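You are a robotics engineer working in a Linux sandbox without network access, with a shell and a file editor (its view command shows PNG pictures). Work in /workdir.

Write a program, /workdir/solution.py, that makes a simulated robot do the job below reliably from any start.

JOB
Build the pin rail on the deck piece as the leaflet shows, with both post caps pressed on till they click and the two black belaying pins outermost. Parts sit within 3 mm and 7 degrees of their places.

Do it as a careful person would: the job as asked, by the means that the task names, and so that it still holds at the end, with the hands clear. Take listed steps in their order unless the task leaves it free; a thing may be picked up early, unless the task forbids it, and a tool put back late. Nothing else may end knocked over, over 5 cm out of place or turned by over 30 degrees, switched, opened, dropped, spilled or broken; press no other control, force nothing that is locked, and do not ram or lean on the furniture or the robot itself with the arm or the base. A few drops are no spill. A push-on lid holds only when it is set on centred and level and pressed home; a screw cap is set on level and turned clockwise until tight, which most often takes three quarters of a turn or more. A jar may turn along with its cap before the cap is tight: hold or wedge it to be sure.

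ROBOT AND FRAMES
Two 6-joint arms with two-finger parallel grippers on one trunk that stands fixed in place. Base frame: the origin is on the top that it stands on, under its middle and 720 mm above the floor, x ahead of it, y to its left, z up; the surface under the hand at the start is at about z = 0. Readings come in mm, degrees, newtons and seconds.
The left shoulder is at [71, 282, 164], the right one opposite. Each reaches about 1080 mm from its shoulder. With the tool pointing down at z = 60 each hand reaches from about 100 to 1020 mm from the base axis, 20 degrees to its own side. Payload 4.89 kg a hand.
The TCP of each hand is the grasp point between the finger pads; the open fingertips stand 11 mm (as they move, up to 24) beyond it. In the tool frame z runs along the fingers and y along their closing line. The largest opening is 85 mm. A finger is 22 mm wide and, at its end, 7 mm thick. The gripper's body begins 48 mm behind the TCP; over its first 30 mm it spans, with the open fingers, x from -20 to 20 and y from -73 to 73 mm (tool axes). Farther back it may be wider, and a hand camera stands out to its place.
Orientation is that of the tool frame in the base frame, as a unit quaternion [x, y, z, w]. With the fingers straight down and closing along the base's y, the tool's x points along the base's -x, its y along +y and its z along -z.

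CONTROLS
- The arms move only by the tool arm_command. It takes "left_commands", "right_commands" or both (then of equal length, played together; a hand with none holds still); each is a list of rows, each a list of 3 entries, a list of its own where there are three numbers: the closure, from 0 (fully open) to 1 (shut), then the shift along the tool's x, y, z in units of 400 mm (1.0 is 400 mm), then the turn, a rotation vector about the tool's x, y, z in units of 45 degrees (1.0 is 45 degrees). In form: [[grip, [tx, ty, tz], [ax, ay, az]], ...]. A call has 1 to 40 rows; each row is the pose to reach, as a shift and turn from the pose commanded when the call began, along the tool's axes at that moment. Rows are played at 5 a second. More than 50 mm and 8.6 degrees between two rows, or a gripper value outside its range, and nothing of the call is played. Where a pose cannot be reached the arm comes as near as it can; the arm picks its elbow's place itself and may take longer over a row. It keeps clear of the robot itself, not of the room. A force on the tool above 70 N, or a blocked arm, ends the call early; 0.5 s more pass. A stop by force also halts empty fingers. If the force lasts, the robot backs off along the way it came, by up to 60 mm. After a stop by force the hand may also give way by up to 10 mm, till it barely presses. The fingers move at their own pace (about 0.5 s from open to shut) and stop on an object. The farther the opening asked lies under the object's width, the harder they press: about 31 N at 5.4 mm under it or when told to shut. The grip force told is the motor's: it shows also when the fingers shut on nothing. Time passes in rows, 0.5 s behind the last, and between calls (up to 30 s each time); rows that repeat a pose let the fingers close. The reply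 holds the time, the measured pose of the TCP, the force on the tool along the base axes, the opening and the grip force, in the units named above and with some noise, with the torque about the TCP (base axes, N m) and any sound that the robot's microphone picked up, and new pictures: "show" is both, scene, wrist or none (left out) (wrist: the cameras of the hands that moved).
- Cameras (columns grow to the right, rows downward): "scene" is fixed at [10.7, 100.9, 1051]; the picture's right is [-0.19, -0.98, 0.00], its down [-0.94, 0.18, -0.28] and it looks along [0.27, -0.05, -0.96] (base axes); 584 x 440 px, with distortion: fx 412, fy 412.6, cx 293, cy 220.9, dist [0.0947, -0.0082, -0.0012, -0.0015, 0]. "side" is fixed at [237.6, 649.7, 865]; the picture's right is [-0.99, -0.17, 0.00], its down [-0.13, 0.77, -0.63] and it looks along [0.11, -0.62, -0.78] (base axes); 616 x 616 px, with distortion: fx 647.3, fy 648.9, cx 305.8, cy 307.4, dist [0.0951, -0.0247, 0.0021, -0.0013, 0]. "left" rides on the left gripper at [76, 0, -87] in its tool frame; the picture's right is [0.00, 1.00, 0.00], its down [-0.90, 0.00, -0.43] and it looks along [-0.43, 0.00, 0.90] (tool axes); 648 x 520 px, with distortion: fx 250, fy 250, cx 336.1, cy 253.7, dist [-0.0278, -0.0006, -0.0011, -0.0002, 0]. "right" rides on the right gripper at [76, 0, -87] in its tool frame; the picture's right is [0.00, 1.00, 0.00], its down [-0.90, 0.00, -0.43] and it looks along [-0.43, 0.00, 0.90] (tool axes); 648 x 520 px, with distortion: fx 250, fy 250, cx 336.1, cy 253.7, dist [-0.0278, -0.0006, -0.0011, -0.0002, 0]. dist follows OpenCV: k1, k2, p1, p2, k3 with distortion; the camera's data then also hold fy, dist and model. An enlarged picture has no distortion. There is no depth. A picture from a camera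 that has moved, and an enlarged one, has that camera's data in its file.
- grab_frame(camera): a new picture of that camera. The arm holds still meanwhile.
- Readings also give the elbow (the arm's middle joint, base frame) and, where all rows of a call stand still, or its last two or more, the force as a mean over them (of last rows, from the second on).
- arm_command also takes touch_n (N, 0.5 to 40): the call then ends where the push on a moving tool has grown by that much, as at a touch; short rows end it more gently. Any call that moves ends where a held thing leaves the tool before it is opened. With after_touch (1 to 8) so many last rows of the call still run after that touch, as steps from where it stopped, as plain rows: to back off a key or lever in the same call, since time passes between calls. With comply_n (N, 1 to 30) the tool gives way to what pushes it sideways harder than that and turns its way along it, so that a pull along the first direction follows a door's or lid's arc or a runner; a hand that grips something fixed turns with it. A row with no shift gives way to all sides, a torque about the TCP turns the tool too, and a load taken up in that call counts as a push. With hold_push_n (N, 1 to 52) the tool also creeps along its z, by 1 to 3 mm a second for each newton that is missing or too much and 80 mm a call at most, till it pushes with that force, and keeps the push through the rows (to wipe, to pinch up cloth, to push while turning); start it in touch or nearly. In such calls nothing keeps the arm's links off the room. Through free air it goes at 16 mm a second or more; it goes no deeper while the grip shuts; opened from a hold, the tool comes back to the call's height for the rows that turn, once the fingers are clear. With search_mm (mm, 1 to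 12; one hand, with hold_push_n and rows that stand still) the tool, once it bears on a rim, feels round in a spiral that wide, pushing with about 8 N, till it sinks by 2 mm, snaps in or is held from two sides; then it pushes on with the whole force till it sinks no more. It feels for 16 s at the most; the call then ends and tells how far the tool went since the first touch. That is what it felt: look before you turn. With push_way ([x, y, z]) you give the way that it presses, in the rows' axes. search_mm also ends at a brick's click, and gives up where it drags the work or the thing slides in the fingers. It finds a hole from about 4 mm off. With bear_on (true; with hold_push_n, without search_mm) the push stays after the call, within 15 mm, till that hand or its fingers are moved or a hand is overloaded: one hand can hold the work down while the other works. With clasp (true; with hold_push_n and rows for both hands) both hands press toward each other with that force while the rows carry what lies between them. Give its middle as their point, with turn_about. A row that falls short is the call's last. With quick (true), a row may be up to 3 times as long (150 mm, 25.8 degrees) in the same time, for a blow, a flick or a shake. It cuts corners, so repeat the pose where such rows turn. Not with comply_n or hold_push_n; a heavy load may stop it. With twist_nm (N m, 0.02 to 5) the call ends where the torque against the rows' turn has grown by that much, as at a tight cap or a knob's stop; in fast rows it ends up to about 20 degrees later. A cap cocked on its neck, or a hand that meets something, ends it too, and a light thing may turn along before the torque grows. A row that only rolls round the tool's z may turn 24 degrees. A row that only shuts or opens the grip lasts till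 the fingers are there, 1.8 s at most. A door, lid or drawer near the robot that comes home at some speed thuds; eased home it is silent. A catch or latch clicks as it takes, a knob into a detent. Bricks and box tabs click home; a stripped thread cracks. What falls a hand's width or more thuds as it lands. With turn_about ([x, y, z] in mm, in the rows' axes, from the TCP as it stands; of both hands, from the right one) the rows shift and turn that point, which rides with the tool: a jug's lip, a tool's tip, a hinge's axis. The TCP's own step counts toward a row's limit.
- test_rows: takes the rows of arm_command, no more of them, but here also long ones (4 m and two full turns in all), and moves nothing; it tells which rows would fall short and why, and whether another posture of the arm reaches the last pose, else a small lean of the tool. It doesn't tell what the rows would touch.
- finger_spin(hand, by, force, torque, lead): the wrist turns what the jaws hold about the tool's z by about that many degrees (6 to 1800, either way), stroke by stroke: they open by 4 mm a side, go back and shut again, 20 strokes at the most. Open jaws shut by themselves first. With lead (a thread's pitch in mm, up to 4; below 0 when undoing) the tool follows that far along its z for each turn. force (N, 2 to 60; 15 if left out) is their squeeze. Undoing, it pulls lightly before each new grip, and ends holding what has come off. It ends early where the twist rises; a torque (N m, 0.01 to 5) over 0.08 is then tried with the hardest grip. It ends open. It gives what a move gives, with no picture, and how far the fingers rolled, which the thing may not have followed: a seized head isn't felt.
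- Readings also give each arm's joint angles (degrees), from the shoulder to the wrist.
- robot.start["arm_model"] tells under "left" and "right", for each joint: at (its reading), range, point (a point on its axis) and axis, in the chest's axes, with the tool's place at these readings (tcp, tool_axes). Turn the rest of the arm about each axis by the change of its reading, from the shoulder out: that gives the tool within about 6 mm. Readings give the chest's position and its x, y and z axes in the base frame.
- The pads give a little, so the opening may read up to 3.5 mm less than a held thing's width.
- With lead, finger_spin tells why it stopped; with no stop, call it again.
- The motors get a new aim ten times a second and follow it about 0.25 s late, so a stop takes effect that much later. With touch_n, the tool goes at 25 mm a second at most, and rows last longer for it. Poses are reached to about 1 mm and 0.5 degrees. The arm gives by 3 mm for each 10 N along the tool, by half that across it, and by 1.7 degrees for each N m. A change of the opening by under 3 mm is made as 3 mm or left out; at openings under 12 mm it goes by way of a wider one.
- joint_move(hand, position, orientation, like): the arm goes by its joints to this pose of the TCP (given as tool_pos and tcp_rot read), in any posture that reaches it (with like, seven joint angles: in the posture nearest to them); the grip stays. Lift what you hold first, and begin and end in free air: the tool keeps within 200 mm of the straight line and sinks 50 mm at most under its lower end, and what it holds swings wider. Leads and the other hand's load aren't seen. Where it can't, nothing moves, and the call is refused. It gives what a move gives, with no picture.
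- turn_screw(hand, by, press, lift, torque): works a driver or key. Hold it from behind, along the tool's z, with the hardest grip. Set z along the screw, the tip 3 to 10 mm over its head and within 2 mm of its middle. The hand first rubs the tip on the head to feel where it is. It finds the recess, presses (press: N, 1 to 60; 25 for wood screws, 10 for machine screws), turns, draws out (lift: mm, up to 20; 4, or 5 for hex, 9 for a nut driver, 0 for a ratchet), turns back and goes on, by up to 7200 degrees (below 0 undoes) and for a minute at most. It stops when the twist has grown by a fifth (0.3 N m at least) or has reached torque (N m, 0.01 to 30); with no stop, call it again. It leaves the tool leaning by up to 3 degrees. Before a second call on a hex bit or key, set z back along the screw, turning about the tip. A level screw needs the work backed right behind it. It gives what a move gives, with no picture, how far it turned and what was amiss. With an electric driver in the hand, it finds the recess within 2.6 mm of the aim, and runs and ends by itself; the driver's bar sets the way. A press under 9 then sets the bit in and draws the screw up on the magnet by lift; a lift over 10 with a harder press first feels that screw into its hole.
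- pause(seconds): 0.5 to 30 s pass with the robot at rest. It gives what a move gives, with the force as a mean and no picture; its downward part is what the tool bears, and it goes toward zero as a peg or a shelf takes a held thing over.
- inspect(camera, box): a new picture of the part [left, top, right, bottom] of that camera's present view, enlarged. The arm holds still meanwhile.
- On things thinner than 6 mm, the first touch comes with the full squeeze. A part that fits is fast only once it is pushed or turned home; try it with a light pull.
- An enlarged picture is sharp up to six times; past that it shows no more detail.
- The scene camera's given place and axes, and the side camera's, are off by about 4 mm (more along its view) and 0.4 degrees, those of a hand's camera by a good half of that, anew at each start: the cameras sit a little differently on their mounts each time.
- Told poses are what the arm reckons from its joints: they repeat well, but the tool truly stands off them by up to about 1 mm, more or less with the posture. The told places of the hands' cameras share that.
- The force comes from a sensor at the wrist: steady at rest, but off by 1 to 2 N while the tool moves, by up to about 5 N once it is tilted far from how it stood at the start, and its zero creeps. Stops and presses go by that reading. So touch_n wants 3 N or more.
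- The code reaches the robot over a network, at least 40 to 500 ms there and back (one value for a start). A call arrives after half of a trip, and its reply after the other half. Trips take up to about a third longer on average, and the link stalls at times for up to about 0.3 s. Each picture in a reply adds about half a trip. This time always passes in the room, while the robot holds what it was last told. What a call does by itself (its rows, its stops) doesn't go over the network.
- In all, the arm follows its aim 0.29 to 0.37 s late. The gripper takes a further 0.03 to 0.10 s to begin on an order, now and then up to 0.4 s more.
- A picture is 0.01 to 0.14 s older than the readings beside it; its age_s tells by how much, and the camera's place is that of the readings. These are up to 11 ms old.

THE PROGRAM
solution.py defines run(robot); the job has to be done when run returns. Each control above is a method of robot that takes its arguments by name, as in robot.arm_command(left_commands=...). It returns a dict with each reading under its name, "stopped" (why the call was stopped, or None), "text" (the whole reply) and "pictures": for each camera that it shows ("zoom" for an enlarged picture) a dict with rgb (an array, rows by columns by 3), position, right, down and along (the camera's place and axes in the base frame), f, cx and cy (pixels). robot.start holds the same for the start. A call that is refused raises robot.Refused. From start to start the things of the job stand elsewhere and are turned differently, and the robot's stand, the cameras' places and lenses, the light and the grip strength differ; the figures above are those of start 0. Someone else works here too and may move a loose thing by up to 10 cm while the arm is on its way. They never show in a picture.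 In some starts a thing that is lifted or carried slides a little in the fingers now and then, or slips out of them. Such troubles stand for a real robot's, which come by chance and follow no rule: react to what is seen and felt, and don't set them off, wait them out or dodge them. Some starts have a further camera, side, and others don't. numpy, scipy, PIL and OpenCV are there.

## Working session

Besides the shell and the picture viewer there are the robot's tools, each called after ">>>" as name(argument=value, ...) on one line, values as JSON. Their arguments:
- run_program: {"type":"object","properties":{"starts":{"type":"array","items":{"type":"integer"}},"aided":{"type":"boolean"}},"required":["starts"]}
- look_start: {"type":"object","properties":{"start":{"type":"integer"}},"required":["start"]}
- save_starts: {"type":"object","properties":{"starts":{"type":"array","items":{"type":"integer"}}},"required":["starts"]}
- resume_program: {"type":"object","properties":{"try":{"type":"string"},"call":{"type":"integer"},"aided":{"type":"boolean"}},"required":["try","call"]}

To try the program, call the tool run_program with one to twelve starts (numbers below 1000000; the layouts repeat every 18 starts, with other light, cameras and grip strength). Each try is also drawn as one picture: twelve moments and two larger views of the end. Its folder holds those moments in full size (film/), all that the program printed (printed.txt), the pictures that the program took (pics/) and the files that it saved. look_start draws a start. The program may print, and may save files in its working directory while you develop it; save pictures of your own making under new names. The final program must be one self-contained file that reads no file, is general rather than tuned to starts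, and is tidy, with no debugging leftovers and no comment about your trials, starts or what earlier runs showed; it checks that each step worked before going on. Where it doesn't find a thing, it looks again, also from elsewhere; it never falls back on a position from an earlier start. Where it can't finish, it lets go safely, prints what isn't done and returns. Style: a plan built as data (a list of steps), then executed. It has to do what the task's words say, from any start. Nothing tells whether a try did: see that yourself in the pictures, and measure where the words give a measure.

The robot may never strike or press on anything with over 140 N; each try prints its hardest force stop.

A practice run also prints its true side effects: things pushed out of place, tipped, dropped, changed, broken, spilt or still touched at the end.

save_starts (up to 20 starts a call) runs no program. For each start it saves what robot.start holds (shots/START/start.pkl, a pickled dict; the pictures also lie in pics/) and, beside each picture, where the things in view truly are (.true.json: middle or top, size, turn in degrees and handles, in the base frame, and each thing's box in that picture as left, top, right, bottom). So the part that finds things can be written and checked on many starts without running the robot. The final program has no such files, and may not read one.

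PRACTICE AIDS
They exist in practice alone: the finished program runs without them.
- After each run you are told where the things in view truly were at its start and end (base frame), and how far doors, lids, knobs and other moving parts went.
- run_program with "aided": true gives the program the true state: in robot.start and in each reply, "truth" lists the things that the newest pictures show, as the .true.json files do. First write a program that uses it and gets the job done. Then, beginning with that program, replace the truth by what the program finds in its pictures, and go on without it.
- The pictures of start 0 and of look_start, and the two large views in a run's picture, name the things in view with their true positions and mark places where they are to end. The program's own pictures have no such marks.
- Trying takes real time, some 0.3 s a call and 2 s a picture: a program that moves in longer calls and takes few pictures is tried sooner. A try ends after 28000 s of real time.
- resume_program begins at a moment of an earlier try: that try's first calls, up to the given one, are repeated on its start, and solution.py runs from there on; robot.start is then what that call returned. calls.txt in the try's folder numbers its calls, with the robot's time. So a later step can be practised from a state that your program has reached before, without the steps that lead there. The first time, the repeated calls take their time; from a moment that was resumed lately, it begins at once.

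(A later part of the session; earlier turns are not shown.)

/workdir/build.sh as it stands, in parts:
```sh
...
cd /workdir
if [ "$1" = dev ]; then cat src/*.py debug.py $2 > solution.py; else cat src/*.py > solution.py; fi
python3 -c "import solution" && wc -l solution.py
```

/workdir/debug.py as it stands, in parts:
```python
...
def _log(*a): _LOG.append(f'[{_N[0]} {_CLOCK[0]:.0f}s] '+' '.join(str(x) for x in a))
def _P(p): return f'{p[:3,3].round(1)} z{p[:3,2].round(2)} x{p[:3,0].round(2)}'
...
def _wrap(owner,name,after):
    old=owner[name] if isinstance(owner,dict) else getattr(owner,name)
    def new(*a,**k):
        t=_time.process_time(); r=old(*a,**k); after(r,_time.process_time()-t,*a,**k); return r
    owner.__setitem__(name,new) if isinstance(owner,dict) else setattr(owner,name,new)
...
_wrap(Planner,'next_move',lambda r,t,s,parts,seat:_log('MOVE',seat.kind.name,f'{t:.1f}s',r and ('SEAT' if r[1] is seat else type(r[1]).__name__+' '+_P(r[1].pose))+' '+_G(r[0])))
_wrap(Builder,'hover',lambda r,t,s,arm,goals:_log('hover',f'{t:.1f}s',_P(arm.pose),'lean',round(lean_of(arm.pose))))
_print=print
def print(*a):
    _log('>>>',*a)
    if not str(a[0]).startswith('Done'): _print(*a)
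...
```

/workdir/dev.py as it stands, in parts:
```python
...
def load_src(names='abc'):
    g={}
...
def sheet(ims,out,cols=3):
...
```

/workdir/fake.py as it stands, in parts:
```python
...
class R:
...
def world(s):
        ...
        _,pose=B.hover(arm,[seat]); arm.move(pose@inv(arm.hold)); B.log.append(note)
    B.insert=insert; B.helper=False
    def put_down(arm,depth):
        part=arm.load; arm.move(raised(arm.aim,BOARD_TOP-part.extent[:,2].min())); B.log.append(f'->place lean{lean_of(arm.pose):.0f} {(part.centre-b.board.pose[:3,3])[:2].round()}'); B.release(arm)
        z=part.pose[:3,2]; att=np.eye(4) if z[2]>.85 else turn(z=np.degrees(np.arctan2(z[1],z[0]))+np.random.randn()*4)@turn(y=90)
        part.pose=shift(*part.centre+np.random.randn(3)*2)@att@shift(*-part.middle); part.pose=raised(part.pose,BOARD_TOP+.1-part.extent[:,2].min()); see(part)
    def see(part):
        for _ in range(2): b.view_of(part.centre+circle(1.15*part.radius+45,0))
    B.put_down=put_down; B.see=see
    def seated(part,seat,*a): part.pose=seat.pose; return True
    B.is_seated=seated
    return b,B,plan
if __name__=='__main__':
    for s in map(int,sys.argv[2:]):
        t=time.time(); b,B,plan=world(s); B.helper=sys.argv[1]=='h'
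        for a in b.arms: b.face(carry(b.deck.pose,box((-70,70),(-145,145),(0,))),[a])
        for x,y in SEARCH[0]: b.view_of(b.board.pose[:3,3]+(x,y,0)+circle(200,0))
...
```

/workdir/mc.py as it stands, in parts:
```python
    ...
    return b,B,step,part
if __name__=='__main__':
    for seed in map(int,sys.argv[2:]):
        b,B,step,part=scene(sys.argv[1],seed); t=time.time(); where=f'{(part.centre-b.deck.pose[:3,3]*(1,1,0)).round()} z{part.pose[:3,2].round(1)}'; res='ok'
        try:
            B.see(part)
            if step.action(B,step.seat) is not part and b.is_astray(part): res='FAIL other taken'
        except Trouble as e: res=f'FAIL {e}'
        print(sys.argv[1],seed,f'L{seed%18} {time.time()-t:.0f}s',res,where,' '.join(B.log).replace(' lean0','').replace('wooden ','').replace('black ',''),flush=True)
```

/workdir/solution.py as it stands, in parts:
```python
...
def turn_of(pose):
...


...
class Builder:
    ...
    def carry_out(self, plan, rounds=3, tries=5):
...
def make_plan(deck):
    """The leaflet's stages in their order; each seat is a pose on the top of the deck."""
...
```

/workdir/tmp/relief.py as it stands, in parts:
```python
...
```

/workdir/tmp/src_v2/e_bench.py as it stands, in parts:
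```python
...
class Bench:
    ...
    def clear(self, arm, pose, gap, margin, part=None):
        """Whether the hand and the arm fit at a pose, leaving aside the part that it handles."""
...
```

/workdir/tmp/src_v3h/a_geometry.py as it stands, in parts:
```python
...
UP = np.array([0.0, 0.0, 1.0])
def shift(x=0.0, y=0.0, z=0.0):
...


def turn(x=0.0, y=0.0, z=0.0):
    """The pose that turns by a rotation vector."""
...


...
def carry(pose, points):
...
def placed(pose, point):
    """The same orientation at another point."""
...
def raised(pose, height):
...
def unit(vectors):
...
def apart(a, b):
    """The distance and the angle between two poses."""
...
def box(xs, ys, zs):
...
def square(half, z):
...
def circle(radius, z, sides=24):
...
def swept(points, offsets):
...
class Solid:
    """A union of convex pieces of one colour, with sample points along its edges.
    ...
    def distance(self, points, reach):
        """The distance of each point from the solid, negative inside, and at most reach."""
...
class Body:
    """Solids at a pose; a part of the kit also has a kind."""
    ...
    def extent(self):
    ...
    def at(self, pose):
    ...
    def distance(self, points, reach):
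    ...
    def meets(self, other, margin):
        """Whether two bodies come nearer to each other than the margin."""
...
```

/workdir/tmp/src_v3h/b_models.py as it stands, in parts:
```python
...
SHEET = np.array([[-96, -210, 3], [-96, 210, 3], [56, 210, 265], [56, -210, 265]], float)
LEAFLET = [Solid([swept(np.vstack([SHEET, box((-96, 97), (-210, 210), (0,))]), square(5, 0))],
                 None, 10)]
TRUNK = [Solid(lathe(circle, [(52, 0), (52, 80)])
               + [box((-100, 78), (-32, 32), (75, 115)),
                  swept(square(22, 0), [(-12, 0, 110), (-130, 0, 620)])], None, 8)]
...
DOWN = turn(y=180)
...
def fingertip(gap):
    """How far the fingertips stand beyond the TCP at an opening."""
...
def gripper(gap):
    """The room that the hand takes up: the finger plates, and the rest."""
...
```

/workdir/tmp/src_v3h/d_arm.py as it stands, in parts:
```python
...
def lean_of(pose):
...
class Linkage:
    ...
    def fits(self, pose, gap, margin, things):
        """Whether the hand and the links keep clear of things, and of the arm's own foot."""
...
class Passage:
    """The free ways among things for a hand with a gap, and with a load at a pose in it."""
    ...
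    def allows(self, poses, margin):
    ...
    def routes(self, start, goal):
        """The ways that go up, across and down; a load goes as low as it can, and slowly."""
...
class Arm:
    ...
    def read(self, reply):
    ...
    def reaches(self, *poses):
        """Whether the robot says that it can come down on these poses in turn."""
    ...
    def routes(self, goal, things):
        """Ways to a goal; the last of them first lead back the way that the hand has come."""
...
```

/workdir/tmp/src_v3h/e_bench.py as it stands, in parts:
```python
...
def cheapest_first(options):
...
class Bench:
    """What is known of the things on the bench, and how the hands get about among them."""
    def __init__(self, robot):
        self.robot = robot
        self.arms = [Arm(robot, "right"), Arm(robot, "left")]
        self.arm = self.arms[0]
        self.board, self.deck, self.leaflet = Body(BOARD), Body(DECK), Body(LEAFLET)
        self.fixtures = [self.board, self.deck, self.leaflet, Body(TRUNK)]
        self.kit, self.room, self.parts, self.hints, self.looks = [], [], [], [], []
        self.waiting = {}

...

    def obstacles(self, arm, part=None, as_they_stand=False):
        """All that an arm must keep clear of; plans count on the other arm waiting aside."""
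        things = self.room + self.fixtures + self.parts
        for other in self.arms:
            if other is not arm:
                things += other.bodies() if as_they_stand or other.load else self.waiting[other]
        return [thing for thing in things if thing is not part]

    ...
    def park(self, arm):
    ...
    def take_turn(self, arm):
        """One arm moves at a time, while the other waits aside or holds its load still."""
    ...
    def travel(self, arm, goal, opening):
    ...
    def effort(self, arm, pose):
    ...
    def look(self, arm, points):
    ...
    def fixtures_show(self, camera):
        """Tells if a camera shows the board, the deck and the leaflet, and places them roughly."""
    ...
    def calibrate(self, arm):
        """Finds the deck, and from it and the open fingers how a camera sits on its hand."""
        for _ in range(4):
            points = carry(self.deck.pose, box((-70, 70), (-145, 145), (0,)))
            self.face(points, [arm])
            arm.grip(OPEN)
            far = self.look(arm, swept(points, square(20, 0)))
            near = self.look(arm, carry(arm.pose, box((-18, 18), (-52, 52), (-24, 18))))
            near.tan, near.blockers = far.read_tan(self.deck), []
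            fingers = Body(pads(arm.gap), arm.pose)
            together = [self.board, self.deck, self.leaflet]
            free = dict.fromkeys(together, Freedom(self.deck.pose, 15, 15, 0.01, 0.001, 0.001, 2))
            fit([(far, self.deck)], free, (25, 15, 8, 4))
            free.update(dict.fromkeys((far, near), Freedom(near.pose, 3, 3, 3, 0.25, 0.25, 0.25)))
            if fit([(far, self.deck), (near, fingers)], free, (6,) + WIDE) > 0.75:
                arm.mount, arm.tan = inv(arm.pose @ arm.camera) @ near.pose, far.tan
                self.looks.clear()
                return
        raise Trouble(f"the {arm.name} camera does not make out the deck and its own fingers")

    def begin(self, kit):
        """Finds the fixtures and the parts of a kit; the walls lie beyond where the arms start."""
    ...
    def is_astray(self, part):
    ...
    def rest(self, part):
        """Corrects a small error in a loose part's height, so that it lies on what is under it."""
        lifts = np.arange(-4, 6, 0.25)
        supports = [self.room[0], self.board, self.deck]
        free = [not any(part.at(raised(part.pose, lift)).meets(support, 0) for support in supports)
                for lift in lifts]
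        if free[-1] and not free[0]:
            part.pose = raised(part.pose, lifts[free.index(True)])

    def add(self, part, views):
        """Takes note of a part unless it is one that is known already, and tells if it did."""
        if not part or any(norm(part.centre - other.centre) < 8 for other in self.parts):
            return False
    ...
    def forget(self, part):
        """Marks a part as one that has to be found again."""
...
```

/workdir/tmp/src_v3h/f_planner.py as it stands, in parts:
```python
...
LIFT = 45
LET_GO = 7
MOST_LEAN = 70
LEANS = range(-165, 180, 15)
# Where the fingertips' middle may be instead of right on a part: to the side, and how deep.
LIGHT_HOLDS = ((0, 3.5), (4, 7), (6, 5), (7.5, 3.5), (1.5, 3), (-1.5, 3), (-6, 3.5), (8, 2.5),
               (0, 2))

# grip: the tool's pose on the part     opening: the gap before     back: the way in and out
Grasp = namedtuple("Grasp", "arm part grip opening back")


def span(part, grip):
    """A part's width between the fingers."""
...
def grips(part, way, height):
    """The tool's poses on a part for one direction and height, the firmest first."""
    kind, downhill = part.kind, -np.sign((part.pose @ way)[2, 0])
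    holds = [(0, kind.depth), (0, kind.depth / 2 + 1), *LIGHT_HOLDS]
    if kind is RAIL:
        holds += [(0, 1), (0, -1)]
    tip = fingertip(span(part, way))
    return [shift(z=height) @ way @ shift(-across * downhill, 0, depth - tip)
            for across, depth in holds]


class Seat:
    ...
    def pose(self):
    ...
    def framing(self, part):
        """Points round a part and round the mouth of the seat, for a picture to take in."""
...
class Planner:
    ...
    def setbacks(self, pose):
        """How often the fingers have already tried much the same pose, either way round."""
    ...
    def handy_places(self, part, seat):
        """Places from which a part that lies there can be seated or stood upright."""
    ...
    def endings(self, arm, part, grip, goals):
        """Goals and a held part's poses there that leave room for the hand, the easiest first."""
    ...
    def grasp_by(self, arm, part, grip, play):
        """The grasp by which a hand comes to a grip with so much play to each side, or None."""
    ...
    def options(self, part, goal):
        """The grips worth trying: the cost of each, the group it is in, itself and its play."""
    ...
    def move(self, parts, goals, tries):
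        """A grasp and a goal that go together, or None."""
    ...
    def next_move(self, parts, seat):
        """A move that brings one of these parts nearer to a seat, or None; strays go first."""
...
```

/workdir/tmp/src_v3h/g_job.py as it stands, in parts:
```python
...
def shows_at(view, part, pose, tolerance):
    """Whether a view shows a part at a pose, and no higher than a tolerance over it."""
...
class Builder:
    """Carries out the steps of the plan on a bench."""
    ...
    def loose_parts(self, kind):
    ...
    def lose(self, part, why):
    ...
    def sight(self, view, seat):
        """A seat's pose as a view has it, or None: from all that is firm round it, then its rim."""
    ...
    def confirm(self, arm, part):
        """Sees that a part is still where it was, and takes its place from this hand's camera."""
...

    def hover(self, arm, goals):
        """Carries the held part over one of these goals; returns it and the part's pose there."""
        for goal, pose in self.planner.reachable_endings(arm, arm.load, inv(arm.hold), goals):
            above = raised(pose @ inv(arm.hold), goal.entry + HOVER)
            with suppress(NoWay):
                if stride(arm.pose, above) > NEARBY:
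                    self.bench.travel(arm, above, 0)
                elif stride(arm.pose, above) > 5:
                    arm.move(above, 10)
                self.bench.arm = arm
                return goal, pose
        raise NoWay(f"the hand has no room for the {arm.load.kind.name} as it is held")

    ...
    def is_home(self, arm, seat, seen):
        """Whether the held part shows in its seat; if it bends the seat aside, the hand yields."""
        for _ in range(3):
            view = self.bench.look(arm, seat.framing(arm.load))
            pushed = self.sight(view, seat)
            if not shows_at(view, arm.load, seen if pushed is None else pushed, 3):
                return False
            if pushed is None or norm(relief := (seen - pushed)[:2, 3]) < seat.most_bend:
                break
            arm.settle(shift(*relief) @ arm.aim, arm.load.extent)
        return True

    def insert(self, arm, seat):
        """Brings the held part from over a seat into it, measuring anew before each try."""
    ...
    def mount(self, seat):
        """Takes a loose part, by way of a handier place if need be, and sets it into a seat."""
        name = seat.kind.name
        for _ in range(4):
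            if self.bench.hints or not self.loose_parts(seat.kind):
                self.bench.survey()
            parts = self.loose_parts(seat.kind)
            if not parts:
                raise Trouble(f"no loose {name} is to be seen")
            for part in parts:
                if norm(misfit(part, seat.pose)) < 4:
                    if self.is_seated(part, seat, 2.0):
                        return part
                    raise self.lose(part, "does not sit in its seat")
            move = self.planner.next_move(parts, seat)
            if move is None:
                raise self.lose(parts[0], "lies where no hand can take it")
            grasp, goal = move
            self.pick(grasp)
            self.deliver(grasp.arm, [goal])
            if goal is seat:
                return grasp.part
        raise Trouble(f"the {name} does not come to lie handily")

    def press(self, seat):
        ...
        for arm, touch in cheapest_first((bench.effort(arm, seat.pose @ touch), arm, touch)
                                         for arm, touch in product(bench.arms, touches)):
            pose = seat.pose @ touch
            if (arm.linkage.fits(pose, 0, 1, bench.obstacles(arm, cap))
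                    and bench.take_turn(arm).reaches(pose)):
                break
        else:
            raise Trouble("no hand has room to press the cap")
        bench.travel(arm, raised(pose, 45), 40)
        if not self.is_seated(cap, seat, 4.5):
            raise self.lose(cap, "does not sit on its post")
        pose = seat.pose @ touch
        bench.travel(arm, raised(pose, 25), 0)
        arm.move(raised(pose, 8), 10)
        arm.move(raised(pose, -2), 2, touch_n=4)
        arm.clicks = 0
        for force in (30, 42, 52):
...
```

```bash
cd /workdir && python3 - <<'EOF'
import re
def sub(f,a,b):
    s=open(f).read(); assert s.count(a)==1,(f,a,s.count(a)); open(f,'w').write(s.replace(a,b))
sub('src/g_job.py','''            view = self.bench.look(arm, seat.framing(arm.load))
            pushed = self.sight(view, seat)
            if not shows_at(view, arm.load, seen if pushed is None else pushed, 3):
                return False
            if pushed is None or norm(relief := (seen - pushed)[:2, 3]) < seat.most_bend:
''','''            view, at_rest = self.bench.look(arm, seat.framing(arm.load)), seat.pose
            view.pose = at_rest @ inv(seen) @ view.pose
            pushed = self.sight(view, seat)
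            if not shows_at(view, arm.load, at_rest if pushed is None else pushed, 3):
                return False
            if pushed is None or norm(relief := (at_rest - pushed)[:2, 3]) < seat.most_bend:
''')
sub('src/b_models.py','''LEAFLET = [Solid([swept(np.vstack([SHEET, box((-96, 97), (-210, 210), (0,))]), square(5, 0))],
                 None, 10)]
''','''# The leaflet on its stand, with some room to spare, and the foot of its sloping sheet.
LEAFLET = [Solid([swept(np.vstack([SHEET[2:], box((-80, 97), (-210, 210), (0, 30))]),
                        square(5, 0))], None, 10)]
LEAFLET_FOOT = [Solid([np.vstack([box((-101,), (-215, 215), (0, 3)),
                                  box((-85,), (-215, 215), (0, 30))])], None, 10)]
''')
sub('src/e_bench.py','''        self.fixtures = [self.board, self.deck, self.leaflet, Body(TRUNK)]
''','''        self.fixtures = [self.board, self.deck, self.leaflet, Body(TRUNK)]
        self.leaflet_foot = Body(LEAFLET_FOOT)
''')
sub('src/e_bench.py','''        things = self.room + self.fixtures + self.parts
        for other''','''        foot = self.leaflet_foot.at(self.leaflet.pose @ self.leaflet_foot.pose)
        things = self.room + self.fixtures + [foot] + self.parts
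        for other''')
sub('src/e_bench.py','''        """Corrects a small error in a loose part's height, so that it lies on what is under it."""
''','''        """Corrects small errors: a loose part lies on what is under it, and before the leaflet."""
''')
sub('src/e_bench.py','''            part.pose = raised(part.pose, lifts[free.index(True)])
''','''            part.pose = raised(part.pose, lifts[free.index(True)])
        foot, before = self.leaflet_foot, part.at(inv(self.leaflet.pose) @ part.pose)
        while foot.pose[0, 3] < 16 and before.meets(foot, 0.5):
            foot.pose = shift(x=0.5) @ foot.pose
''')
EOF
cat > mc2.py <<'EOF'
"""mc2.py kind wall seeds... : a dropped part that has rolled against a wall, planned offline"""
from mc import *
def scene2(name,wall,seed):
    rng=np.random.default_rng(seed); np.random.seed(seed); s=seed%18; b,B,plan=world(s)
    n={'post':rng.integers(2),'rail':2,'cap':rng.integers(3,5),'pin':rng.integers(11,13)}[name]
    for st in plan[:n]:
        if st.action is Builder.mount: p=B.loose_parts(st.seat.kind)[0]; p.pose=st.seat.pose; B.done[st.name]=p
    step=plan[n]; part=B.loose_parts(step.seat.kind)[0]
    skew=0 if rng.random()<.6 else rng.uniform(-50,50)
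    att=turn(z=90+180*rng.integers(2)+skew)@turn(y=90)@shift(*-part.middle)
    if name=='cap' and rng.random()<.3: att=shift(*-part.middle)
    e=carry(att,part.corners); att=shift(-e[:,0].max()-.1,0,-e[:,2].min()+.1)@att   # touches the plane x=0 from -x
    L=b.leaflet.pose@shift(rng.normal(0,2.5))@turn(z=rng.normal(0,.5)); T=shift(z=-9)@b.board.pose; D=shift(z=-26)@b.deck.pose
    y=rng.uniform(-1,1)
    F={'leaflet':L@shift(-96,190*y),'far':T@shift(125,240*y)@turn(z=180),'near':T@shift(-125,240*y),'right':T@shift(100*y,-260)@turn(z=90),
       'deckfar':D@shift(35,110*y)@turn(z=180),'decknear':D@shift(-35,110*y),'ondeck':b.deck.pose@shift(rng.uniform(-20,35),55*y)}[wall]
    part.pose=F@att
    if any(part.meets(t,-.2) for t in [b.board,b.deck,b.fixtures[3]]+[p for p in b.parts if p is not part]): return None
    b.rest(part)
    for arm in b.arms: b.park(arm)
    B.loose_parts=lambda kind:[part]
    return b,B,step,part
if __name__=='__main__':
    for seed in map(int,sys.argv[3:]):
        S=scene2(sys.argv[1],sys.argv[2],seed)
        if not S: continue
        b,B,step,part=S; t=time.time(); where=f'{(part.centre-b.deck.pose[:3,3]*(1,1,0)).round()} z{part.pose[:3,2].round(1)}'; res='ok'
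        try:
            B.see(part)
            if step.action(B,step.seat) is not part and b.is_astray(part): res='FAIL other taken'
        except Trouble as e: res=f'FAIL {e}'
        print(sys.argv[1]+'-'+sys.argv[2],seed,f'L{seed%18} {time.time()-t:.0f}s',res,where,' '.join(B.log).replace(' lean0','').replace('wooden ','').replace('black ',''),flush=True)
EOF
export OMP_NUM_THREADS=1 OPENBLAS_NUM_THREADS=1
(timeout 560 python3 mc2.py pin leaflet $(seq 0 11) > tmp/m1.txt 2>&1 &) ; timeout 560 python3 mc2.py pin leaflet $(seq 12 23) > tmp/m2.txt 2>&1; sleep 5; cat tmp/m1.txt tmp/m2.txt | sed 's/  */ /g' | cut -c1-190
```

```text
pin-leaflet 0 L0 28s ok [162. 177. 6.] z[0. 1. 0.] pin l low-4 ->place lean15 [80. 55.] pin l lean45 low-5 ->holder lean45 help90/0.0 pin l low8 ->seat
pin-leaflet 1 L1 27s ok [160. -16. 6.] z[ 0.1 -1. 0. ] pin r low-5 ->place [80. 0.] pin r lean30 low-5 ->holder lean60 help77/0.0 pin r low8 ->seat
pin-leaflet 2 L2 32s ok [ 164. -104. 6.] z[0.7 0.7 0. ] pin r lean15 low-4 ->place lean15 [80. 0.] pin r lean45 low-5 ->holder lean45 help90/0.0 pin r low8 ->seat
pin-leaflet 3 L3 34s FAIL the wooden pin lies where no hand can take it [197. -33. 6.] z[-0.1 1. 0. ] 
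pin-leaflet 5 L5 27s ok [165. -45. 6.] z[ 0.1 -1. 0. ] pin r low-5 ->place [80. 0.] pin r lean45 low-5 ->holder lean45 help62/0.1 pin r low8 ->seat
pin-leaflet 6 L6 31s FAIL the black pin lies where no hand can take it [166. -77. 6.] z[0.1 1. 0. ] 
pin-leaflet 7 L7 28s ok [ 168. -150. 6.] z[-0.5 -0.9 0. ] pin r lean45 low-5 ->place lean30 [ 80. -55.] pin r lean45 low-5 ->holder lean45 help90/0.0 pin r low8 ->seat
pin-leaflet 8 L8 139s ok [ 194. -119. 6.] z[-0. -1. 0.] pin r low-4 ->place lean10 [80. 55.] pin r lean30 low-5 ->holder lean60 help72/0.1 pin r low8 ->seat
pin-leaflet 9 L9 29s ok [169. 133. 6.] z[-0.5 0.9 0. ] pin l lean45 low-4 ->place lean30 [80. 55.] pin l lean45 low-5 ->holder lean45 help90/0.0 pin r low8 ->seat
pin-leaflet 10 L10 29s ok [173. 129. 6.] z[0.6 0.8 0. ] pin l low-4 ->place [ 80. -55.] pin l lean30 low-5 ->holder lean60 help59/0.2 pin l low8 ->seat
pin-leaflet 12 L12 31s ok [ 196. -110. 6.] z[ 0. -1. 0.] pin r low-4 ->place lean15 [80. 55.] pin r lean45 low-5 ->holder lean45 help90/0.0 pin r low8 ->seat
pin-leaflet 13 L13 39s FAIL the black pin lies where no hand can take it [164. -31. 6.] z[-0.3 -0.9 0. ] 
pin-leaflet 14 L14 8s ok [172. -22. 6.] z[-0.6 0.8 0. ] pin r lean30 low-4 ->holder lean60 help55/0.0 pin l low8 ->seat
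pin-leaflet 15 L15 34s FAIL the black pin lies where no hand can take it [154. -94. 6.] z[-0. -1. 0.] 
pin-leaflet 16 L16 34s FAIL the black pin lies where no hand can take it [ 189. -145. 6.] z[0. 1. 0.] 
pin-leaflet 17 L17 68s ok [168. -15. 6.] z[0.1 1. 0. ] pin r low-4 ->place lean15 [80. 0.] pin r lean45 low-5 ->holder lean45 help62/0.1 pin l low8 ->seat
pin-leaflet 18 L0 123s ok [158. 42. 6.] z[ 0. -1. 0.] pin r low-4 ->place lean10 [80. 55.] pin r lean30 low-5 ->holder lean60 help72/0.1 pin r low8 ->seat
pin-leaflet 19 L1 35s FAIL the wooden pin lies where no hand can take it [155. 96. 6.] z[ 0.1 -1. 0. ] 
pin-leaflet 20 L2 36s FAIL the wooden pin lies where no hand can take it [ 175. -148. 6.] z[0. 1. 0.] 
pin-leaflet 21 L3 6s ok [183. -53. 6.] z[-0.7 -0.7 0. ] pin r lean30 low-5 ->holder lean60 help77/0.0 pin l low8 ->seat
pin-leaflet 22 L4 27s FAIL the black pin lies where no hand can take it [168. 160. 6.] z[-0.1 1. 0. ] 
pin-leaflet 23 L5 29s FAIL the wooden pin lies where no hand can take it [148. 134. 6.] z[ 0.1 -1. 0. ] 
```

```bash
cd /workdir && git diff 2>/dev/null | head -0; diff -r src tmp/src_v3h | head -5; cat > tmp/why2.py <<'EOF'
import sys; sys.path.insert(0,'/workdir')
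from mc2 import *
from collections import Counter
for seed in map(int,sys.argv[3:]):
    b,B,step,part=scene2(sys.argv[1],sys.argv[2],seed); PL=B.planner
    goals=PL.handy_places(part,step.seat); print(seed,'goals',len(goals),'foot',b.leaflet_foot.pose[0,3],part.centre)
    C=Counter(); ex={}
    for group,grip,play in cheapest_first(list(PL.options(part,goals[0]))):
        if play or span(part,grip)<55: continue
        arm=group[0]; things=b.obstacles(arm,part); pose=part.pose@grip; w=span(part,grip)
        names=['table','w','w','board','deck','leaflet','trunk','foot']+['part']*20
        hit=tuple(sorted({names[i]+str(k) for k,(s,m) in enumerate(zip(gripper(w),(.7,2.2))) for i,t in enumerate(things) if Body([s],pose).meets(t,m)}))
        if not hit:
            hit=('link',) if not arm.linkage.fits(pose,w,.7,things) else ('way',) if not PL.grasp_by(arm,part,grip,0) else ('ending',) if not any(PL.endings(arm,part,grip,goals)) else ('OK',)
        if len(hit)==1: C[hit[0]]+=1; ex.setdefault(hit[0],(round(lean_of(pose)),inv(grip)[:3,3].round(1)))
    print(dict(C),ex)
EOF
export OMP_NUM_THREADS=1 OPENBLAS_NUM_THREADS=1; timeout 500 python3 tmp/why2.py pin leaflet 3 6 15 19 13 2>&1 | cut -c1-420
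```

```text
diff -r src/b_models.py tmp/src_v3h/b_models.py
75,79c75,76
< # The leaflet on its stand, with some room to spare, and the foot of its sloping sheet.
< LEAFLET = [Solid([swept(np.vstack([SHEET[2:], box((-80, 97), (-210, 210), (0, 30))]),
<                         square(5, 0))], None, 10)]
3 goals 8 foot 3.0 [426.7 -32.9   6.1]
{'foot0': 4} {'foot0': (60, array([-7.5, 30.5, 14.9]))}
6 goals 8 foot 5.0 [495.9 -76.6   6.1]
{'foot0': 2, 'leaflet1': 8} {'foot0': (0, array([ -6. , -30.5,  14.9])), 'leaflet1': (15, array([ -7.5, -30.5,  14.9]))}
15 goals 8 foot 3.0 [434.1 -44.2   6.1]
{'foot0': 4, 'leaflet1': 4} {'foot0': (15, array([ 0. , 30.5, 16.4])), 'leaflet1': (30, array([-8. , 30.5, 15.9]))}
19 goals 8 foot 3.0 [484.7  45.7   6.1]
{'foot0': 4, 'leaflet1': 4} {'foot0': (15, array([ 0. , 30.5, 16.4])), 'leaflet1': (30, array([-8. , 30.5, 15.9]))}
13 goals 8 foot 7.5 [444.5  19.3   6.1]
{} {}
```

```bash
cd /workdir && python3 - <<'EOF'
def sub(f,a,b):
    s=open(f).read(); assert s.count(a)==1,(f,a,s.count(a)); open(f,'w').write(s.replace(a,b))
sub('src/f_planner.py','''(8, 2.5),
               (0, 2))''','''(8, 2.5),
               (0, 2), (8.5, 4), (-8.5, 4))''')
sub('src/f_planner.py','''part.kind, -np.sign((part.pose @ way)[2, 0])''','''part.kind, -np.copysign(1, (part.pose @ way)[2, 0])''')
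sub('src/e_bench.py','before.meets(foot, 0.5)','before.meets(foot, 0.7)')
EOF
cat > mcs.sh <<'EOF'
cat tmp/m1.txt tmp/m2.txt | awk '{n[$1]++} /FAIL/{f[$1]++} END{for(k in n) print k,n[k],"failed",f[k]+0}'
cat tmp/m1.txt tmp/m2.txt | awk '!/ ok /' | sed 's/  */ /g; s/ low-\?[0-9]*//g; s/->place\( lean[0-9]*\)\? \[[^]]*\]/->P/g; s/the .* lies where no hand can take it/NOGRASP/' | cut -c1-150
EOF
export OMP_NUM_THREADS=1 OPENBLAS_NUM_THREADS=1
( (python3 mc2.py pin leaflet 3 6 13 15 16 19 20 22 23; for w in far near ondeck; do python3 mc2.py pin $w $(seq 30 39); done; python3 mc2.py cap leaflet $(seq 30 39);  python3 mc2.py post leaflet $(seq 30 37) ) > tmp/m1.txt 2>&1 &
(for w in deckfar decknear; do python3 mc2.py pin $w $(seq 40 49); done; for w in far deckfar decknear ondeck; do python3 mc2.py cap $w $(seq 40 49); done; python3 mc2.py post deckfar $(seq 40 47) ) > tmp/m2.txt 2>&1; wait ); sh mcs.sh
```

```text
Still running in the background as job /tmp/bash_jobs.1000/0778febca129 (pid 13909).
```

```bash
cd /workdir && sleep 240; sh mcs.sh; pgrep -fa mc2.py | head
```

```text
pin-leaflet 9 failed 5
cap-deckfar 10 failed 1
cap-ondeck 6 failed 1
cap-far 10 failed 0
pin-decknear 10 failed 7
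pin-deckfar 10 failed 7
cap-decknear 10 failed 1
pin-ondeck 10 failed 4
pin-near 10 failed 4
pin-far 10 failed 3
pin-leaflet 3 L3 37s FAIL NOGRASP [197. -33. 6.] z[-0.1 1. 0. ] 
pin-leaflet 13 L13 36s FAIL NOGRASP [164. -31. 6.] z[-0.3 -0.9 0. ] 
pin-leaflet 15 L15 35s FAIL NOGRASP [154. -94. 6.] z[-0. -1. 0.] 
pin-leaflet 19 L1 35s FAIL NOGRASP [155. 96. 6.] z[ 0.1 -1. 0. ] 
pin-leaflet 23 L5 35s FAIL NOGRASP [148. 134. 6.] z[ 0.1 -1. 0. ] 
pin-far 33 L15 28s FAIL NOGRASP [149. 123. 6.] z[0.4 0.9 0. ] 
pin-far 36 L0 117s FAIL NOGRASP [145. 17. 6.] z[-0.2 -1. 0. ] 
pin-far 38 L2 33s FAIL NOGRASP [144. 161. 6.] z[ 0.2 -1. 0. ] 
pin-near 33 L15 32s FAIL NOGRASP [-129. 123. 6.] z[-0.4 -0.9 0. ] 
pin-near 35 L17 36s FAIL NOGRASP [-138. -22. 6.] z[-0.7 0.7 0. ] 
pin-near 36 L0 120s FAIL NOGRASP [-125. 17. 6.] z[0.2 1. 0. ] 
pin-near 38 L2 37s FAIL NOGRASP [-124. 161. 6.] z[-0.2 1. 0. ] 
pin-ondeck 30 L12 72s FAIL NOGRASP [-8. 40. 41.] z[0. 1. 0.] 
pin-ondeck 31 L13 145s FAIL NOGRASP [-17. -49. 41.] z[0. 1. 0.] 
pin-ondeck 33 L15 137s FAIL NOGRASP [-4. 28. 41.] z[-0.4 -0.9 0. ] 
pin-ondeck 38 L2 74s FAIL NOGRASP [-2. 37. 41.] z[-0.2 1. 0. ] 
pin-deckfar 41 L5 41s FAIL NOGRASP [ 41. -33. 15.] z[0. 1. 0.] 
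pin-deckfar 42 L6 40s FAIL NOGRASP [47. 57. 15.] z[ 0.3 -0.9 0. ] 
pin-deckfar 43 L7 36s FAIL NOGRASP [ 41. -61. 15.] z[-0. -1. 0.] 
pin-deckfar 44 L8 88s FAIL NOGRASP [41. 79. 15.] z[-0. -1. 0.] 
pin-deckfar 46 L10 41s FAIL NOGRASP [ 41. -91. 15.] z[-0. -1. 0.] 
pin-deckfar 47 L11 86s FAIL NOGRASP [ 41. -39. 15.] z[0. 1. 0.] 
pin-deckfar 48 L12 81s FAIL NOGRASP [41. 80. 15.] z[0. 1. 0.] 
pin-decknear 41 L5 43s FAIL NOGRASP [-41. -33. 15.] z[-0. -1. 0.] 
pin-decknear 42 L6 37s FAIL NOGRASP [-47. 57. 15.] z[-0.3 0.9 0. ] 
pin-decknear 43 L7 37s FAIL NOGRASP [-41. -61. 15.] z[0. 1. 0.] 
pin-decknear 44 L8 38s FAIL NOGRASP [-41. 79. 15.] z[0. 1. 0.] 
pin-decknear 46 L10 46s FAIL NOGRASP [-41. -91. 15.] z[0. 1. 0.] 
pin-decknear 47 L11 108s FAIL NOGRASP [-41. -39. 15.] z[-0. -1. 0.] 
pin-decknear 48 L12 43s FAIL NOGRASP [-41. 80. 15.] z[-0. -1. 0.] 
cap-deckfar 45 L9 44s FAIL NOGRASP [46. 21. 19.] z[-0.5 0.9 0. ] 
cap-decknear 45 L9 53s FAIL NOGRASP [-46. 21. 19.] z[ 0.5 -0.9 0. ] 
cap-ondeck 45 L9 90s FAIL NOGRASP [-8. 10. 45.] z[ 0.5 -0.9 0. ] 
```

```bash
cd /workdir && kill -- -$(cat /tmp/bash_jobs.1000/0778febca129/pid) 2>/dev/null; python3 - <<'EOF'
def sub(f,a,b):
    s=open(f).read(); assert s.count(a)==1,(f,a,s.count(a)); open(f,'w').write(s.replace(a,b))
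sub('src/f_planner.py','''(0, 2), (8.5, 4), (-8.5, 4))''','''(0, 2))''')
sub('src/f_planner.py','''Grasp = namedtuple("Grasp", "arm part grip opening back")
''','''Grasp = namedtuple("Grasp", "arm part grip opening back")
# touch: the tool's pose on the part    pull: how it moves from there
Stroke = namedtuple("Stroke", "arm touch pull")
''')
s=open('src/f_planner.py').read().rstrip('\n')
s+='''

    # How a part that leaves the fingers no room may be rolled into the open

    def crowding(self, part, offset):
        """The share of the room round a part that things would take up, if it were shifted."""
        things = [thing for thing in self.bench.things() if thing is not part]
        moved = part.at(shift(*offset + UP) @ part.pose)
        if any(moved.meets(thing, 0) for thing in things):
            return np.inf
        rings = np.vstack([circle(*ring) for ring in product(range(10, 40, 4), (0, 70))])
        probes = swept(carry(moved.pose, np.linspace(*part.ends, 5)), rings)
        return np.any([thing.distance(probes, 1) < 0 for thing in things], 0).mean()

    def strokes(self, part):
        """Strokes with their costs; the part rolls as far on the fingertips as on the ground."""
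        x, y, _ = part.pose[:3, 2]
        for bearing, far in product(range(0, 360, 30), (4, 7, 11, 16)):
            frame = turn(z=np.degrees(np.arctan2(y, x)) + bearing)
            cost = 60 * self.crowding(part, far * frame[:3, 0]) + abs(bearing % 180 - 90) / 30
            for lean, roll, arm in product((0, 10, 20, 30), (0, 180), self.bench.arms):
                hand = frame @ turn(y=lean) @ DOWN
                top = part.extent[(part.extent @ hand[:3, 2]).argmin()]
                pose = placed(hand, top) @ shift(far - 9, 0, -fingertip(0)) @ turn(z=roll)
                if cost < np.inf:
                    yield (cost + self.bench.effort(arm, pose) / 2 + self.setbacks(pose) / 2,
                           Stroke(arm, inv(part.pose) @ pose, far * (frame - hand)[:3, 0]))

    def stroke_for(self, part):
        """The best stroke that an arm can make on a part, or None."""
        for stroke, in cheapest_first(self.strokes(part)):
            arm, pose = stroke.arm, part.pose @ stroke.touch
            things = self.bench.obstacles(arm, part)
            poses = [shift(*pull) @ pose @ shift(z=-back)
                     for pull, back in product(((0, 0, 0), stroke.pull), (0, 30, 60))]
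            if (Passage(arm.linkage, things, 0).allows(poses, 1)
                    and any(Passage(arm.linkage, things, PEEK).routes(arm.aim, poses[2]))
                    and self.bench.take_turn(arm).reaches(poses[2], pose)):
                return stroke
        return None


'''
open('src/f_planner.py','w').write(s)
sub('src/f_planner.py','''LET_GO = 7
''','''LET_GO = 7
PEEK = 40
''')
sub('src/g_job.py','''    def hover(self, arm, goals):''','''    def draw_out(self, part):
        """Lays the shut fingertips on a part and rolls it away from what hems it in."""
        stroke = self.planner.stroke_for(part)
        if stroke is None:
            raise self.lose(part, "lies where no hand can take it")
        arm, touch, pull = stroke
        self.planner.tried.append(part.pose @ touch)
        self.bench.travel(arm, part.pose @ touch @ shift(z=-60), PEEK)
        self.confirm(arm, part)
        self.bench.forget(part)
        pose = part.pose @ touch
        arm.grip(0)
        arm.move(pose @ shift(z=-50), 10)
        if not arm.move(pose @ shift(z=-6), 5, touch_n=5):
            arm.move(pose @ shift(z=4), 1.2, touch_n=3)
        if apart(arm.pose, pose)[0] < 3:
            arm.move(arm.pose @ shift(z=1.5))
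            arm.move(shift(*pull) @ arm.aim, 2, touch_n=12)
        arm.move(arm.aim @ shift(z=-60), 10)

    def hover(self, arm, goals):''')
sub('src/g_job.py','''            if move is None:
                raise self.lose(parts[0], "lies where no hand can take it")
''','''            if move is None:
                self.draw_out(parts[0])
                continue
''')
sub('src/g_job.py','''        for _ in range(4):
            if self.bench.hints''','''        for _ in range(6):
            if self.bench.hints''')
s=open('src/g_job.py').read().replace('raised(pose, 45), 40)','raised(pose, 45), PEEK)'); open('src/g_job.py','w').write(s)
sub('src/e_bench.py','''    def obstacles(self, arm, part=None, as_they_stand=False):
        """All that an arm must keep clear of; plans count on the other arm waiting aside."""
        foot = self.leaflet_foot.at(self.leaflet.pose @ self.leaflet_foot.pose)
        things = self.room + self.fixtures + [foot] + self.parts
''','''    def things(self):
        foot = self.leaflet_foot.at(self.leaflet.pose @ self.leaflet_foot.pose)
        return self.room + self.fixtures + [foot] + self.parts

    def obstacles(self, arm, part=None, as_they_stand=False):
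        """All that an arm must keep clear of; plans count on the other arm waiting aside."""
        things = self.things()
''')
sub('fake.py','''    B.put_down=put_down; B.see=see
''','''    B.put_down=put_down; B.see=see
    def draw_out(part):
        st=B.planner.stroke_for(part)
        if st is None: raise B.lose(part,'lies where no hand can take it')
        pose=part.pose@st.touch; B.planner.tried.append(pose); b.travel(st.arm,pose@shift(z=-60),PEEK); st.arm.move(shift(*st.pull)@st.arm.aim)
        d=unit(st.pull*(1,1,0))*norm(st.pull)/2*.9; part.pose=shift(*d)@part.pose; B.log.append(f'STROKE {st.arm.name[0]} lean{lean_of(pose):.0f} {d[:2].round()}'); see(part)
    B.draw_out=draw_out
''')
sub('debug.py','''_wrap(Builder,'hover',''','''_wrap(Planner,'stroke_for',lambda r,t,s,part:_log('STROKE',part.kind.name,f'{t:.1f}s',part.centre,'foot',s.bench.leaflet_foot.pose[0,3],r and f'{r.arm.name} {_P(part.pose@r.touch)} pull {r.pull}'))
_wrap(Builder,'hover',''')
EOF
cat > mc3.py <<'EOF'
"""quick: only the stroke for given cases, then whether a move exists"""
from mc2 import *
for c in sys.argv[1:]:
    k,w,seed=c.split(':'); b,B,step,part=scene2(k,w,int(seed)); t=time.time(); res='FAIL'
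    try:
        for n in range(4):
            B.draw_out(part)
            if m:=B.planner.next_move([part],step.seat): res=f'ok {type(m[1]).__name__} span{span(part,m[0].grip)}'; break
    except Trouble as e: res='FAIL nostroke'
    print(c,f'{time.time()-t:.0f}s',res,' '.join(B.log),flush=True)
EOF
export OMP_NUM_THREADS=1 OPENBLAS_NUM_THREADS=1
( timeout 570 python3 mc3.py pin:leaflet:{3,13,15,19,23} pin:far:{33,38} pin:near:{33,35,38} pin:ondeck:{30,38} > tmp/m1.txt 2>&1 &
timeout 570 python3 mc3.py pin:deckfar:{41,42,43,46} pin:decknear:{41,42,46,48} cap:{deckfar,decknear,ondeck}:45 > tmp/m2.txt 2>&1; wait ); cat tmp/m1.txt tmp/m2.txt | sed 's/  */ /g' | cut -c1-200 | head -40
```

```text
pin:leaflet:3 4s ok Seat span12 STROKE r lean20 [-14. -2.]
pin:leaflet:13 153s FAIL STROKE r lean0 [-6. 2.] STROKE r lean0 [-3. 1.] STROKE r lean0 [ 2. -3.] STROKE l lean0 [ 3. -1.]
pin:leaflet:15 137s FAIL STROKE r lean0 [-4. 0.] STROKE r lean0 [-4. 0.] STROKE r lean0 [-3. 2.] STROKE l lean0 [ 1. 14.]
pin:leaflet:19 129s FAIL STROKE r lean0 [-4. -0.] STROKE r lean0 [-4. -0.] STROKE r lean0 [-3. -2.] STROKE l lean0 [-4. -0.]
pin:leaflet:23 125s FAIL STROKE r lean0 [-4. -0.] STROKE r lean0 [-3. -2.] STROKE r lean0 [ 1. -14.] STROKE l lean0 [ 1. -14.]
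pin:far:33 0s FAIL nostroke 
pin:deckfar:41 30s ok Place span61 STROKE r lean30 [ 6. -0.]
pin:deckfar:42 6s ok Seat span12 STROKE r lean20 [13. 5.]
pin:deckfar:43 26s ok Place span61 STROKE r lean30 [ 6. -0.]
pin:deckfar:46 24s ok Place span61 STROKE r lean30 [ 6. -0.]
pin:decknear:41 28s ok Place span61 STROKE l lean30 [-6. 0.]
pin:decknear:42 25s ok Place span61 STROKE r lean10 [-14. -5.]
pin:decknear:46 30s ok Place span61 STROKE r lean30 [-6. 0.]
pin:decknear:48 72s ok Place span61 STROKE r lean10 [-4. 0.] STROKE l lean10 [-6. 0.]
cap:deckfar:45 33s ok Place span20 STROKE r lean10 [14. 0.]
cap:decknear:45 32s ok Place span20 STROKE r lean10 [-14. -0.]
cap:ondeck:45 66s ok Place span24 STROKE r lean20 [-4. -0.]
```

```bash
cd /workdir && python3 - <<'EOF'
def sub(f,a,b):
    s=open(f).read(); assert s.count(a)==1,(f,a,s.count(a)); open(f,'w').write(s.replace(a,b))
sub('src/f_planner.py','''        things = [thing for thing in self.bench.things() if thing is not part]
        moved = part.at(shift(*offset + UP) @ part.pose)
        if any(moved.meets(thing, 0) for thing in things):
            return np.inf
        rings = np.vstack([circle(*ring) for ring in product(range(10, 40, 4), (0, 70))])
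        probes = swept(carry(moved.pose, np.linspace(*part.ends, 5)), rings)
        return np.any([thing.distance(probes, 1) < 0 for thing in things], 0).mean()
''','''        rings = np.vstack([circle(*ring) for ring in product(range(6, 40, 4), (0, 70))])
        probes = swept(carry(part.pose, np.linspace(*part.ends, 5)) + offset, rings)
        return np.any([thing.distance(probes, 1) < 0
                       for thing in self.bench.things() if thing is not part], 0).mean()
''')
sub('src/f_planner.py','''                if cost < np.inf:
                    yield (cost + self.bench.effort(arm, pose) / 2 + self.setbacks(pose) / 2,
                           Stroke(arm, inv(part.pose) @ pose, far * (frame - hand)[:3, 0]))
''','''                yield (cost + self.bench.effort(arm, pose) / 2 + self.setbacks(pose) / 2,
                       Stroke(arm, inv(part.pose) @ pose, far * (frame - hand)[:3, 0]))
''')
sub('src/b_models.py','box((-101,), (-215, 215), (0, 3))','box((-98,), (-215, 215), (0, 3))')
sub('src/e_bench.py','foot.pose[0, 3] < 16','foot.pose[0, 3] < 13')
EOF
cat > mkres2.py <<'EOF'
"""mkres2.py START 'open step numbers' > extra.py : resume with both hands empty and all other steps done (needs shots/START)"""
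import sys,json,numpy as np
from dev import *
g=load_src('abcdefg'); globals().update({k:v for k,v in g.items() if not k.startswith('__')})
out={}
for arg in sys.argv[1:]:
    s,todo=arg.split(':')
    class R:
        class Refused(Exception): pass
        start=pickle.load(open(f'shots/{s}/start.pkl','rb'))
        grab_frame=staticmethod(lambda camera:R.start)
    b=Bench(R); ok=any(b.fixtures_show(c) for c in ('scene','side') if c in R.start['pictures'])
    if not ok:
        T=[t for f in glob.glob(f'shots/{s}/pics/*.true.json') for t in json.load(open(f))['things'] if 'centre' in t]
        l=[t for t in T if 'leaflet' in t['name']][0]; b.leaflet.pose=shift(*l['centre'][:2])@turn(z=l['yaw']+90)
    print(s,ok,b.board.pose[:2,3],b.leaflet.pose[:2,3],turn_of(b.leaflet.pose),file=sys.stderr)
    st={k:v for k,v in R.start.items() if k!='text'}; st['pictures']={k:{**p,'rgb':None} for k,p in st['pictures'].items()}
    out=dict(start=st,fx=[f.pose for f in b.fixtures],todo=eval(f'[{todo}]'))
D=json.dumps(out,default=lambda o:o.tolist())
print(f'''

def _run(robot):
    import json
    D=json.loads({D!r}); now=robot.pause(seconds=.5); robot.start=D['start']
    for p in robot.start['pictures'].values(): p['rgb']=np.zeros((520,648,3),np.uint8)
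    b=Bench(robot); plan,B=make_plan(b.deck),Builder(b)
    for f,p in zip(b.fixtures,D['fx']): f.pose=np.array(p)
    for a in b.arms: a.read(now); a.aim=a.pose; a.trail=[a.pose]
    def fill():
        b.parts.clear()
        for k,st in enumerate(plan):
            if k not in D['todo'] and st.stage!=3: b.parts.append(st.seat.part); B.done[st.name]=b.parts[-1]
        for k in (3,4): B.done[plan[k].name]=B.done[plan[k+2].name]
    fill(); b.find_fixtures=b.survey=lambda:None
    b.begin([x.seat.kind for x in plan if x.stage!=4]); del b.survey; fill()
    B.carry_out(plan,1,3); print(len(B.done),'of',len(plan))
    for a in b.arms: b.park(a)
''')
EOF
python3 mkres2.py 232:12 > x_res.py && ./build.sh dev x_res.py; python3 - <<'EOF'
L=[l.split() for l in open('/workdir/runs/048_start232/calls.txt')]
print([(l[0],l[1],l[3][:4]) for l in L if 350<int(l[0])<400 and l[3]!='test_rows'])
EOF
```

```text
2200 solution.py
[('353', '550.7', 'arm_'), ('354', '552.0', 'arm_'), ('356', '556.2', 'arm_'), ('359', '561.0', 'arm_'), ('360', '561.0', 'insp'), ('363', '567.2', 'arm_'), ('364', '567.3', 'insp'), ('367', '573.6', 'arm_'), ('368', '573.6', 'insp'), ('371', '578.2', 'arm_'), ('372', '578.3', 'insp'), ('375', '583.9', 'arm_'), ('376', '584.0', 'insp'), ('398', '647.6', 'arm_')]232 True [288.84750564  44.55685463] [568.84750564  84.55685463] [ 0.   0.  -1.5]
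```

>>> resume_program(try="048_start232", call=360)

```text
start 232: the program ran to its end; ended at 820 s after 169 calls; force stops 0; side effects: none; picture: runs/050_start232/film.png
truly, at the start (base frame, mm): bitt post middle [340.0, 225.0, 60.0], turned -90.0 degrees; bitt post middle [340.0, 280.0, 60.0], turned -90.0 degrees; pin rail middle [193.0, 50.0, 16.0], turned -90.0 degrees; iron belaying pin middle [345.0, -180.0, 40.0], turned -90.0 degrees; wooden belaying pin middle [345.0, -125.0, 40.0], turned -90.0 degrees; wooden belaying pin middle [280.0, -125.0, 40.0], turned -90.0 degrees; wooden belaying pin middle [280.0, -180.0, 40.0], turned -90.0 degrees; wooden belaying pin middle [215.0, -180.0, 40.0], turned -90.0 degrees; iron belaying pin middle [215.0, -125.0, 40.0], turned -90.0 degrees; post cap middle [182.0, 264.0, 21.0], turned -3.0 degrees; post cap middle [426.0, 312.0, 12.0], turned 80.0 degrees; pin rail leaflet middle [569.0, 87.0, 133.0], turned -91.0 degrees; deck piece middle [280.0, 50.0, 22.0], turned -90.0 degrees; pin rail board middle [290.0, 50.0, 16.0], turned -90.0 degrees
truly, at the end (base frame, mm): bitt post middle [280.0, -54.0, 71.0], turned -90.0 degrees; bitt post middle [281.0, 154.0, 71.0], turned -90.0 degrees; pin rail middle [281.0, 50.0, 107.0], turned -90.0 degrees; iron belaying pin middle [280.0, 120.0, 113.0], turned -16.0 degrees; wooden belaying pin middle [281.0, 8.0, 113.0], turned -30.0 degrees; wooden belaying pin middle [281.0, 35.0, 113.0], turned -90.0 degrees; wooden belaying pin middle [281.0, 92.0, 113.0], turned -30.0 degrees; wooden belaying pin middle [281.0, 64.0, 113.0], turned -30.0 degrees; iron belaying pin middle [281.0, -20.0, 113.0], turned -30.0 degrees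; post cap middle [281.0, 154.0, 126.0], turned 30.0 degrees; post cap middle [280.0, -54.0, 126.0], turned 47.0 degrees
Trouble with 'set a black pin in hole 6': the black pin is not to be seen where it was
13 of 13
```

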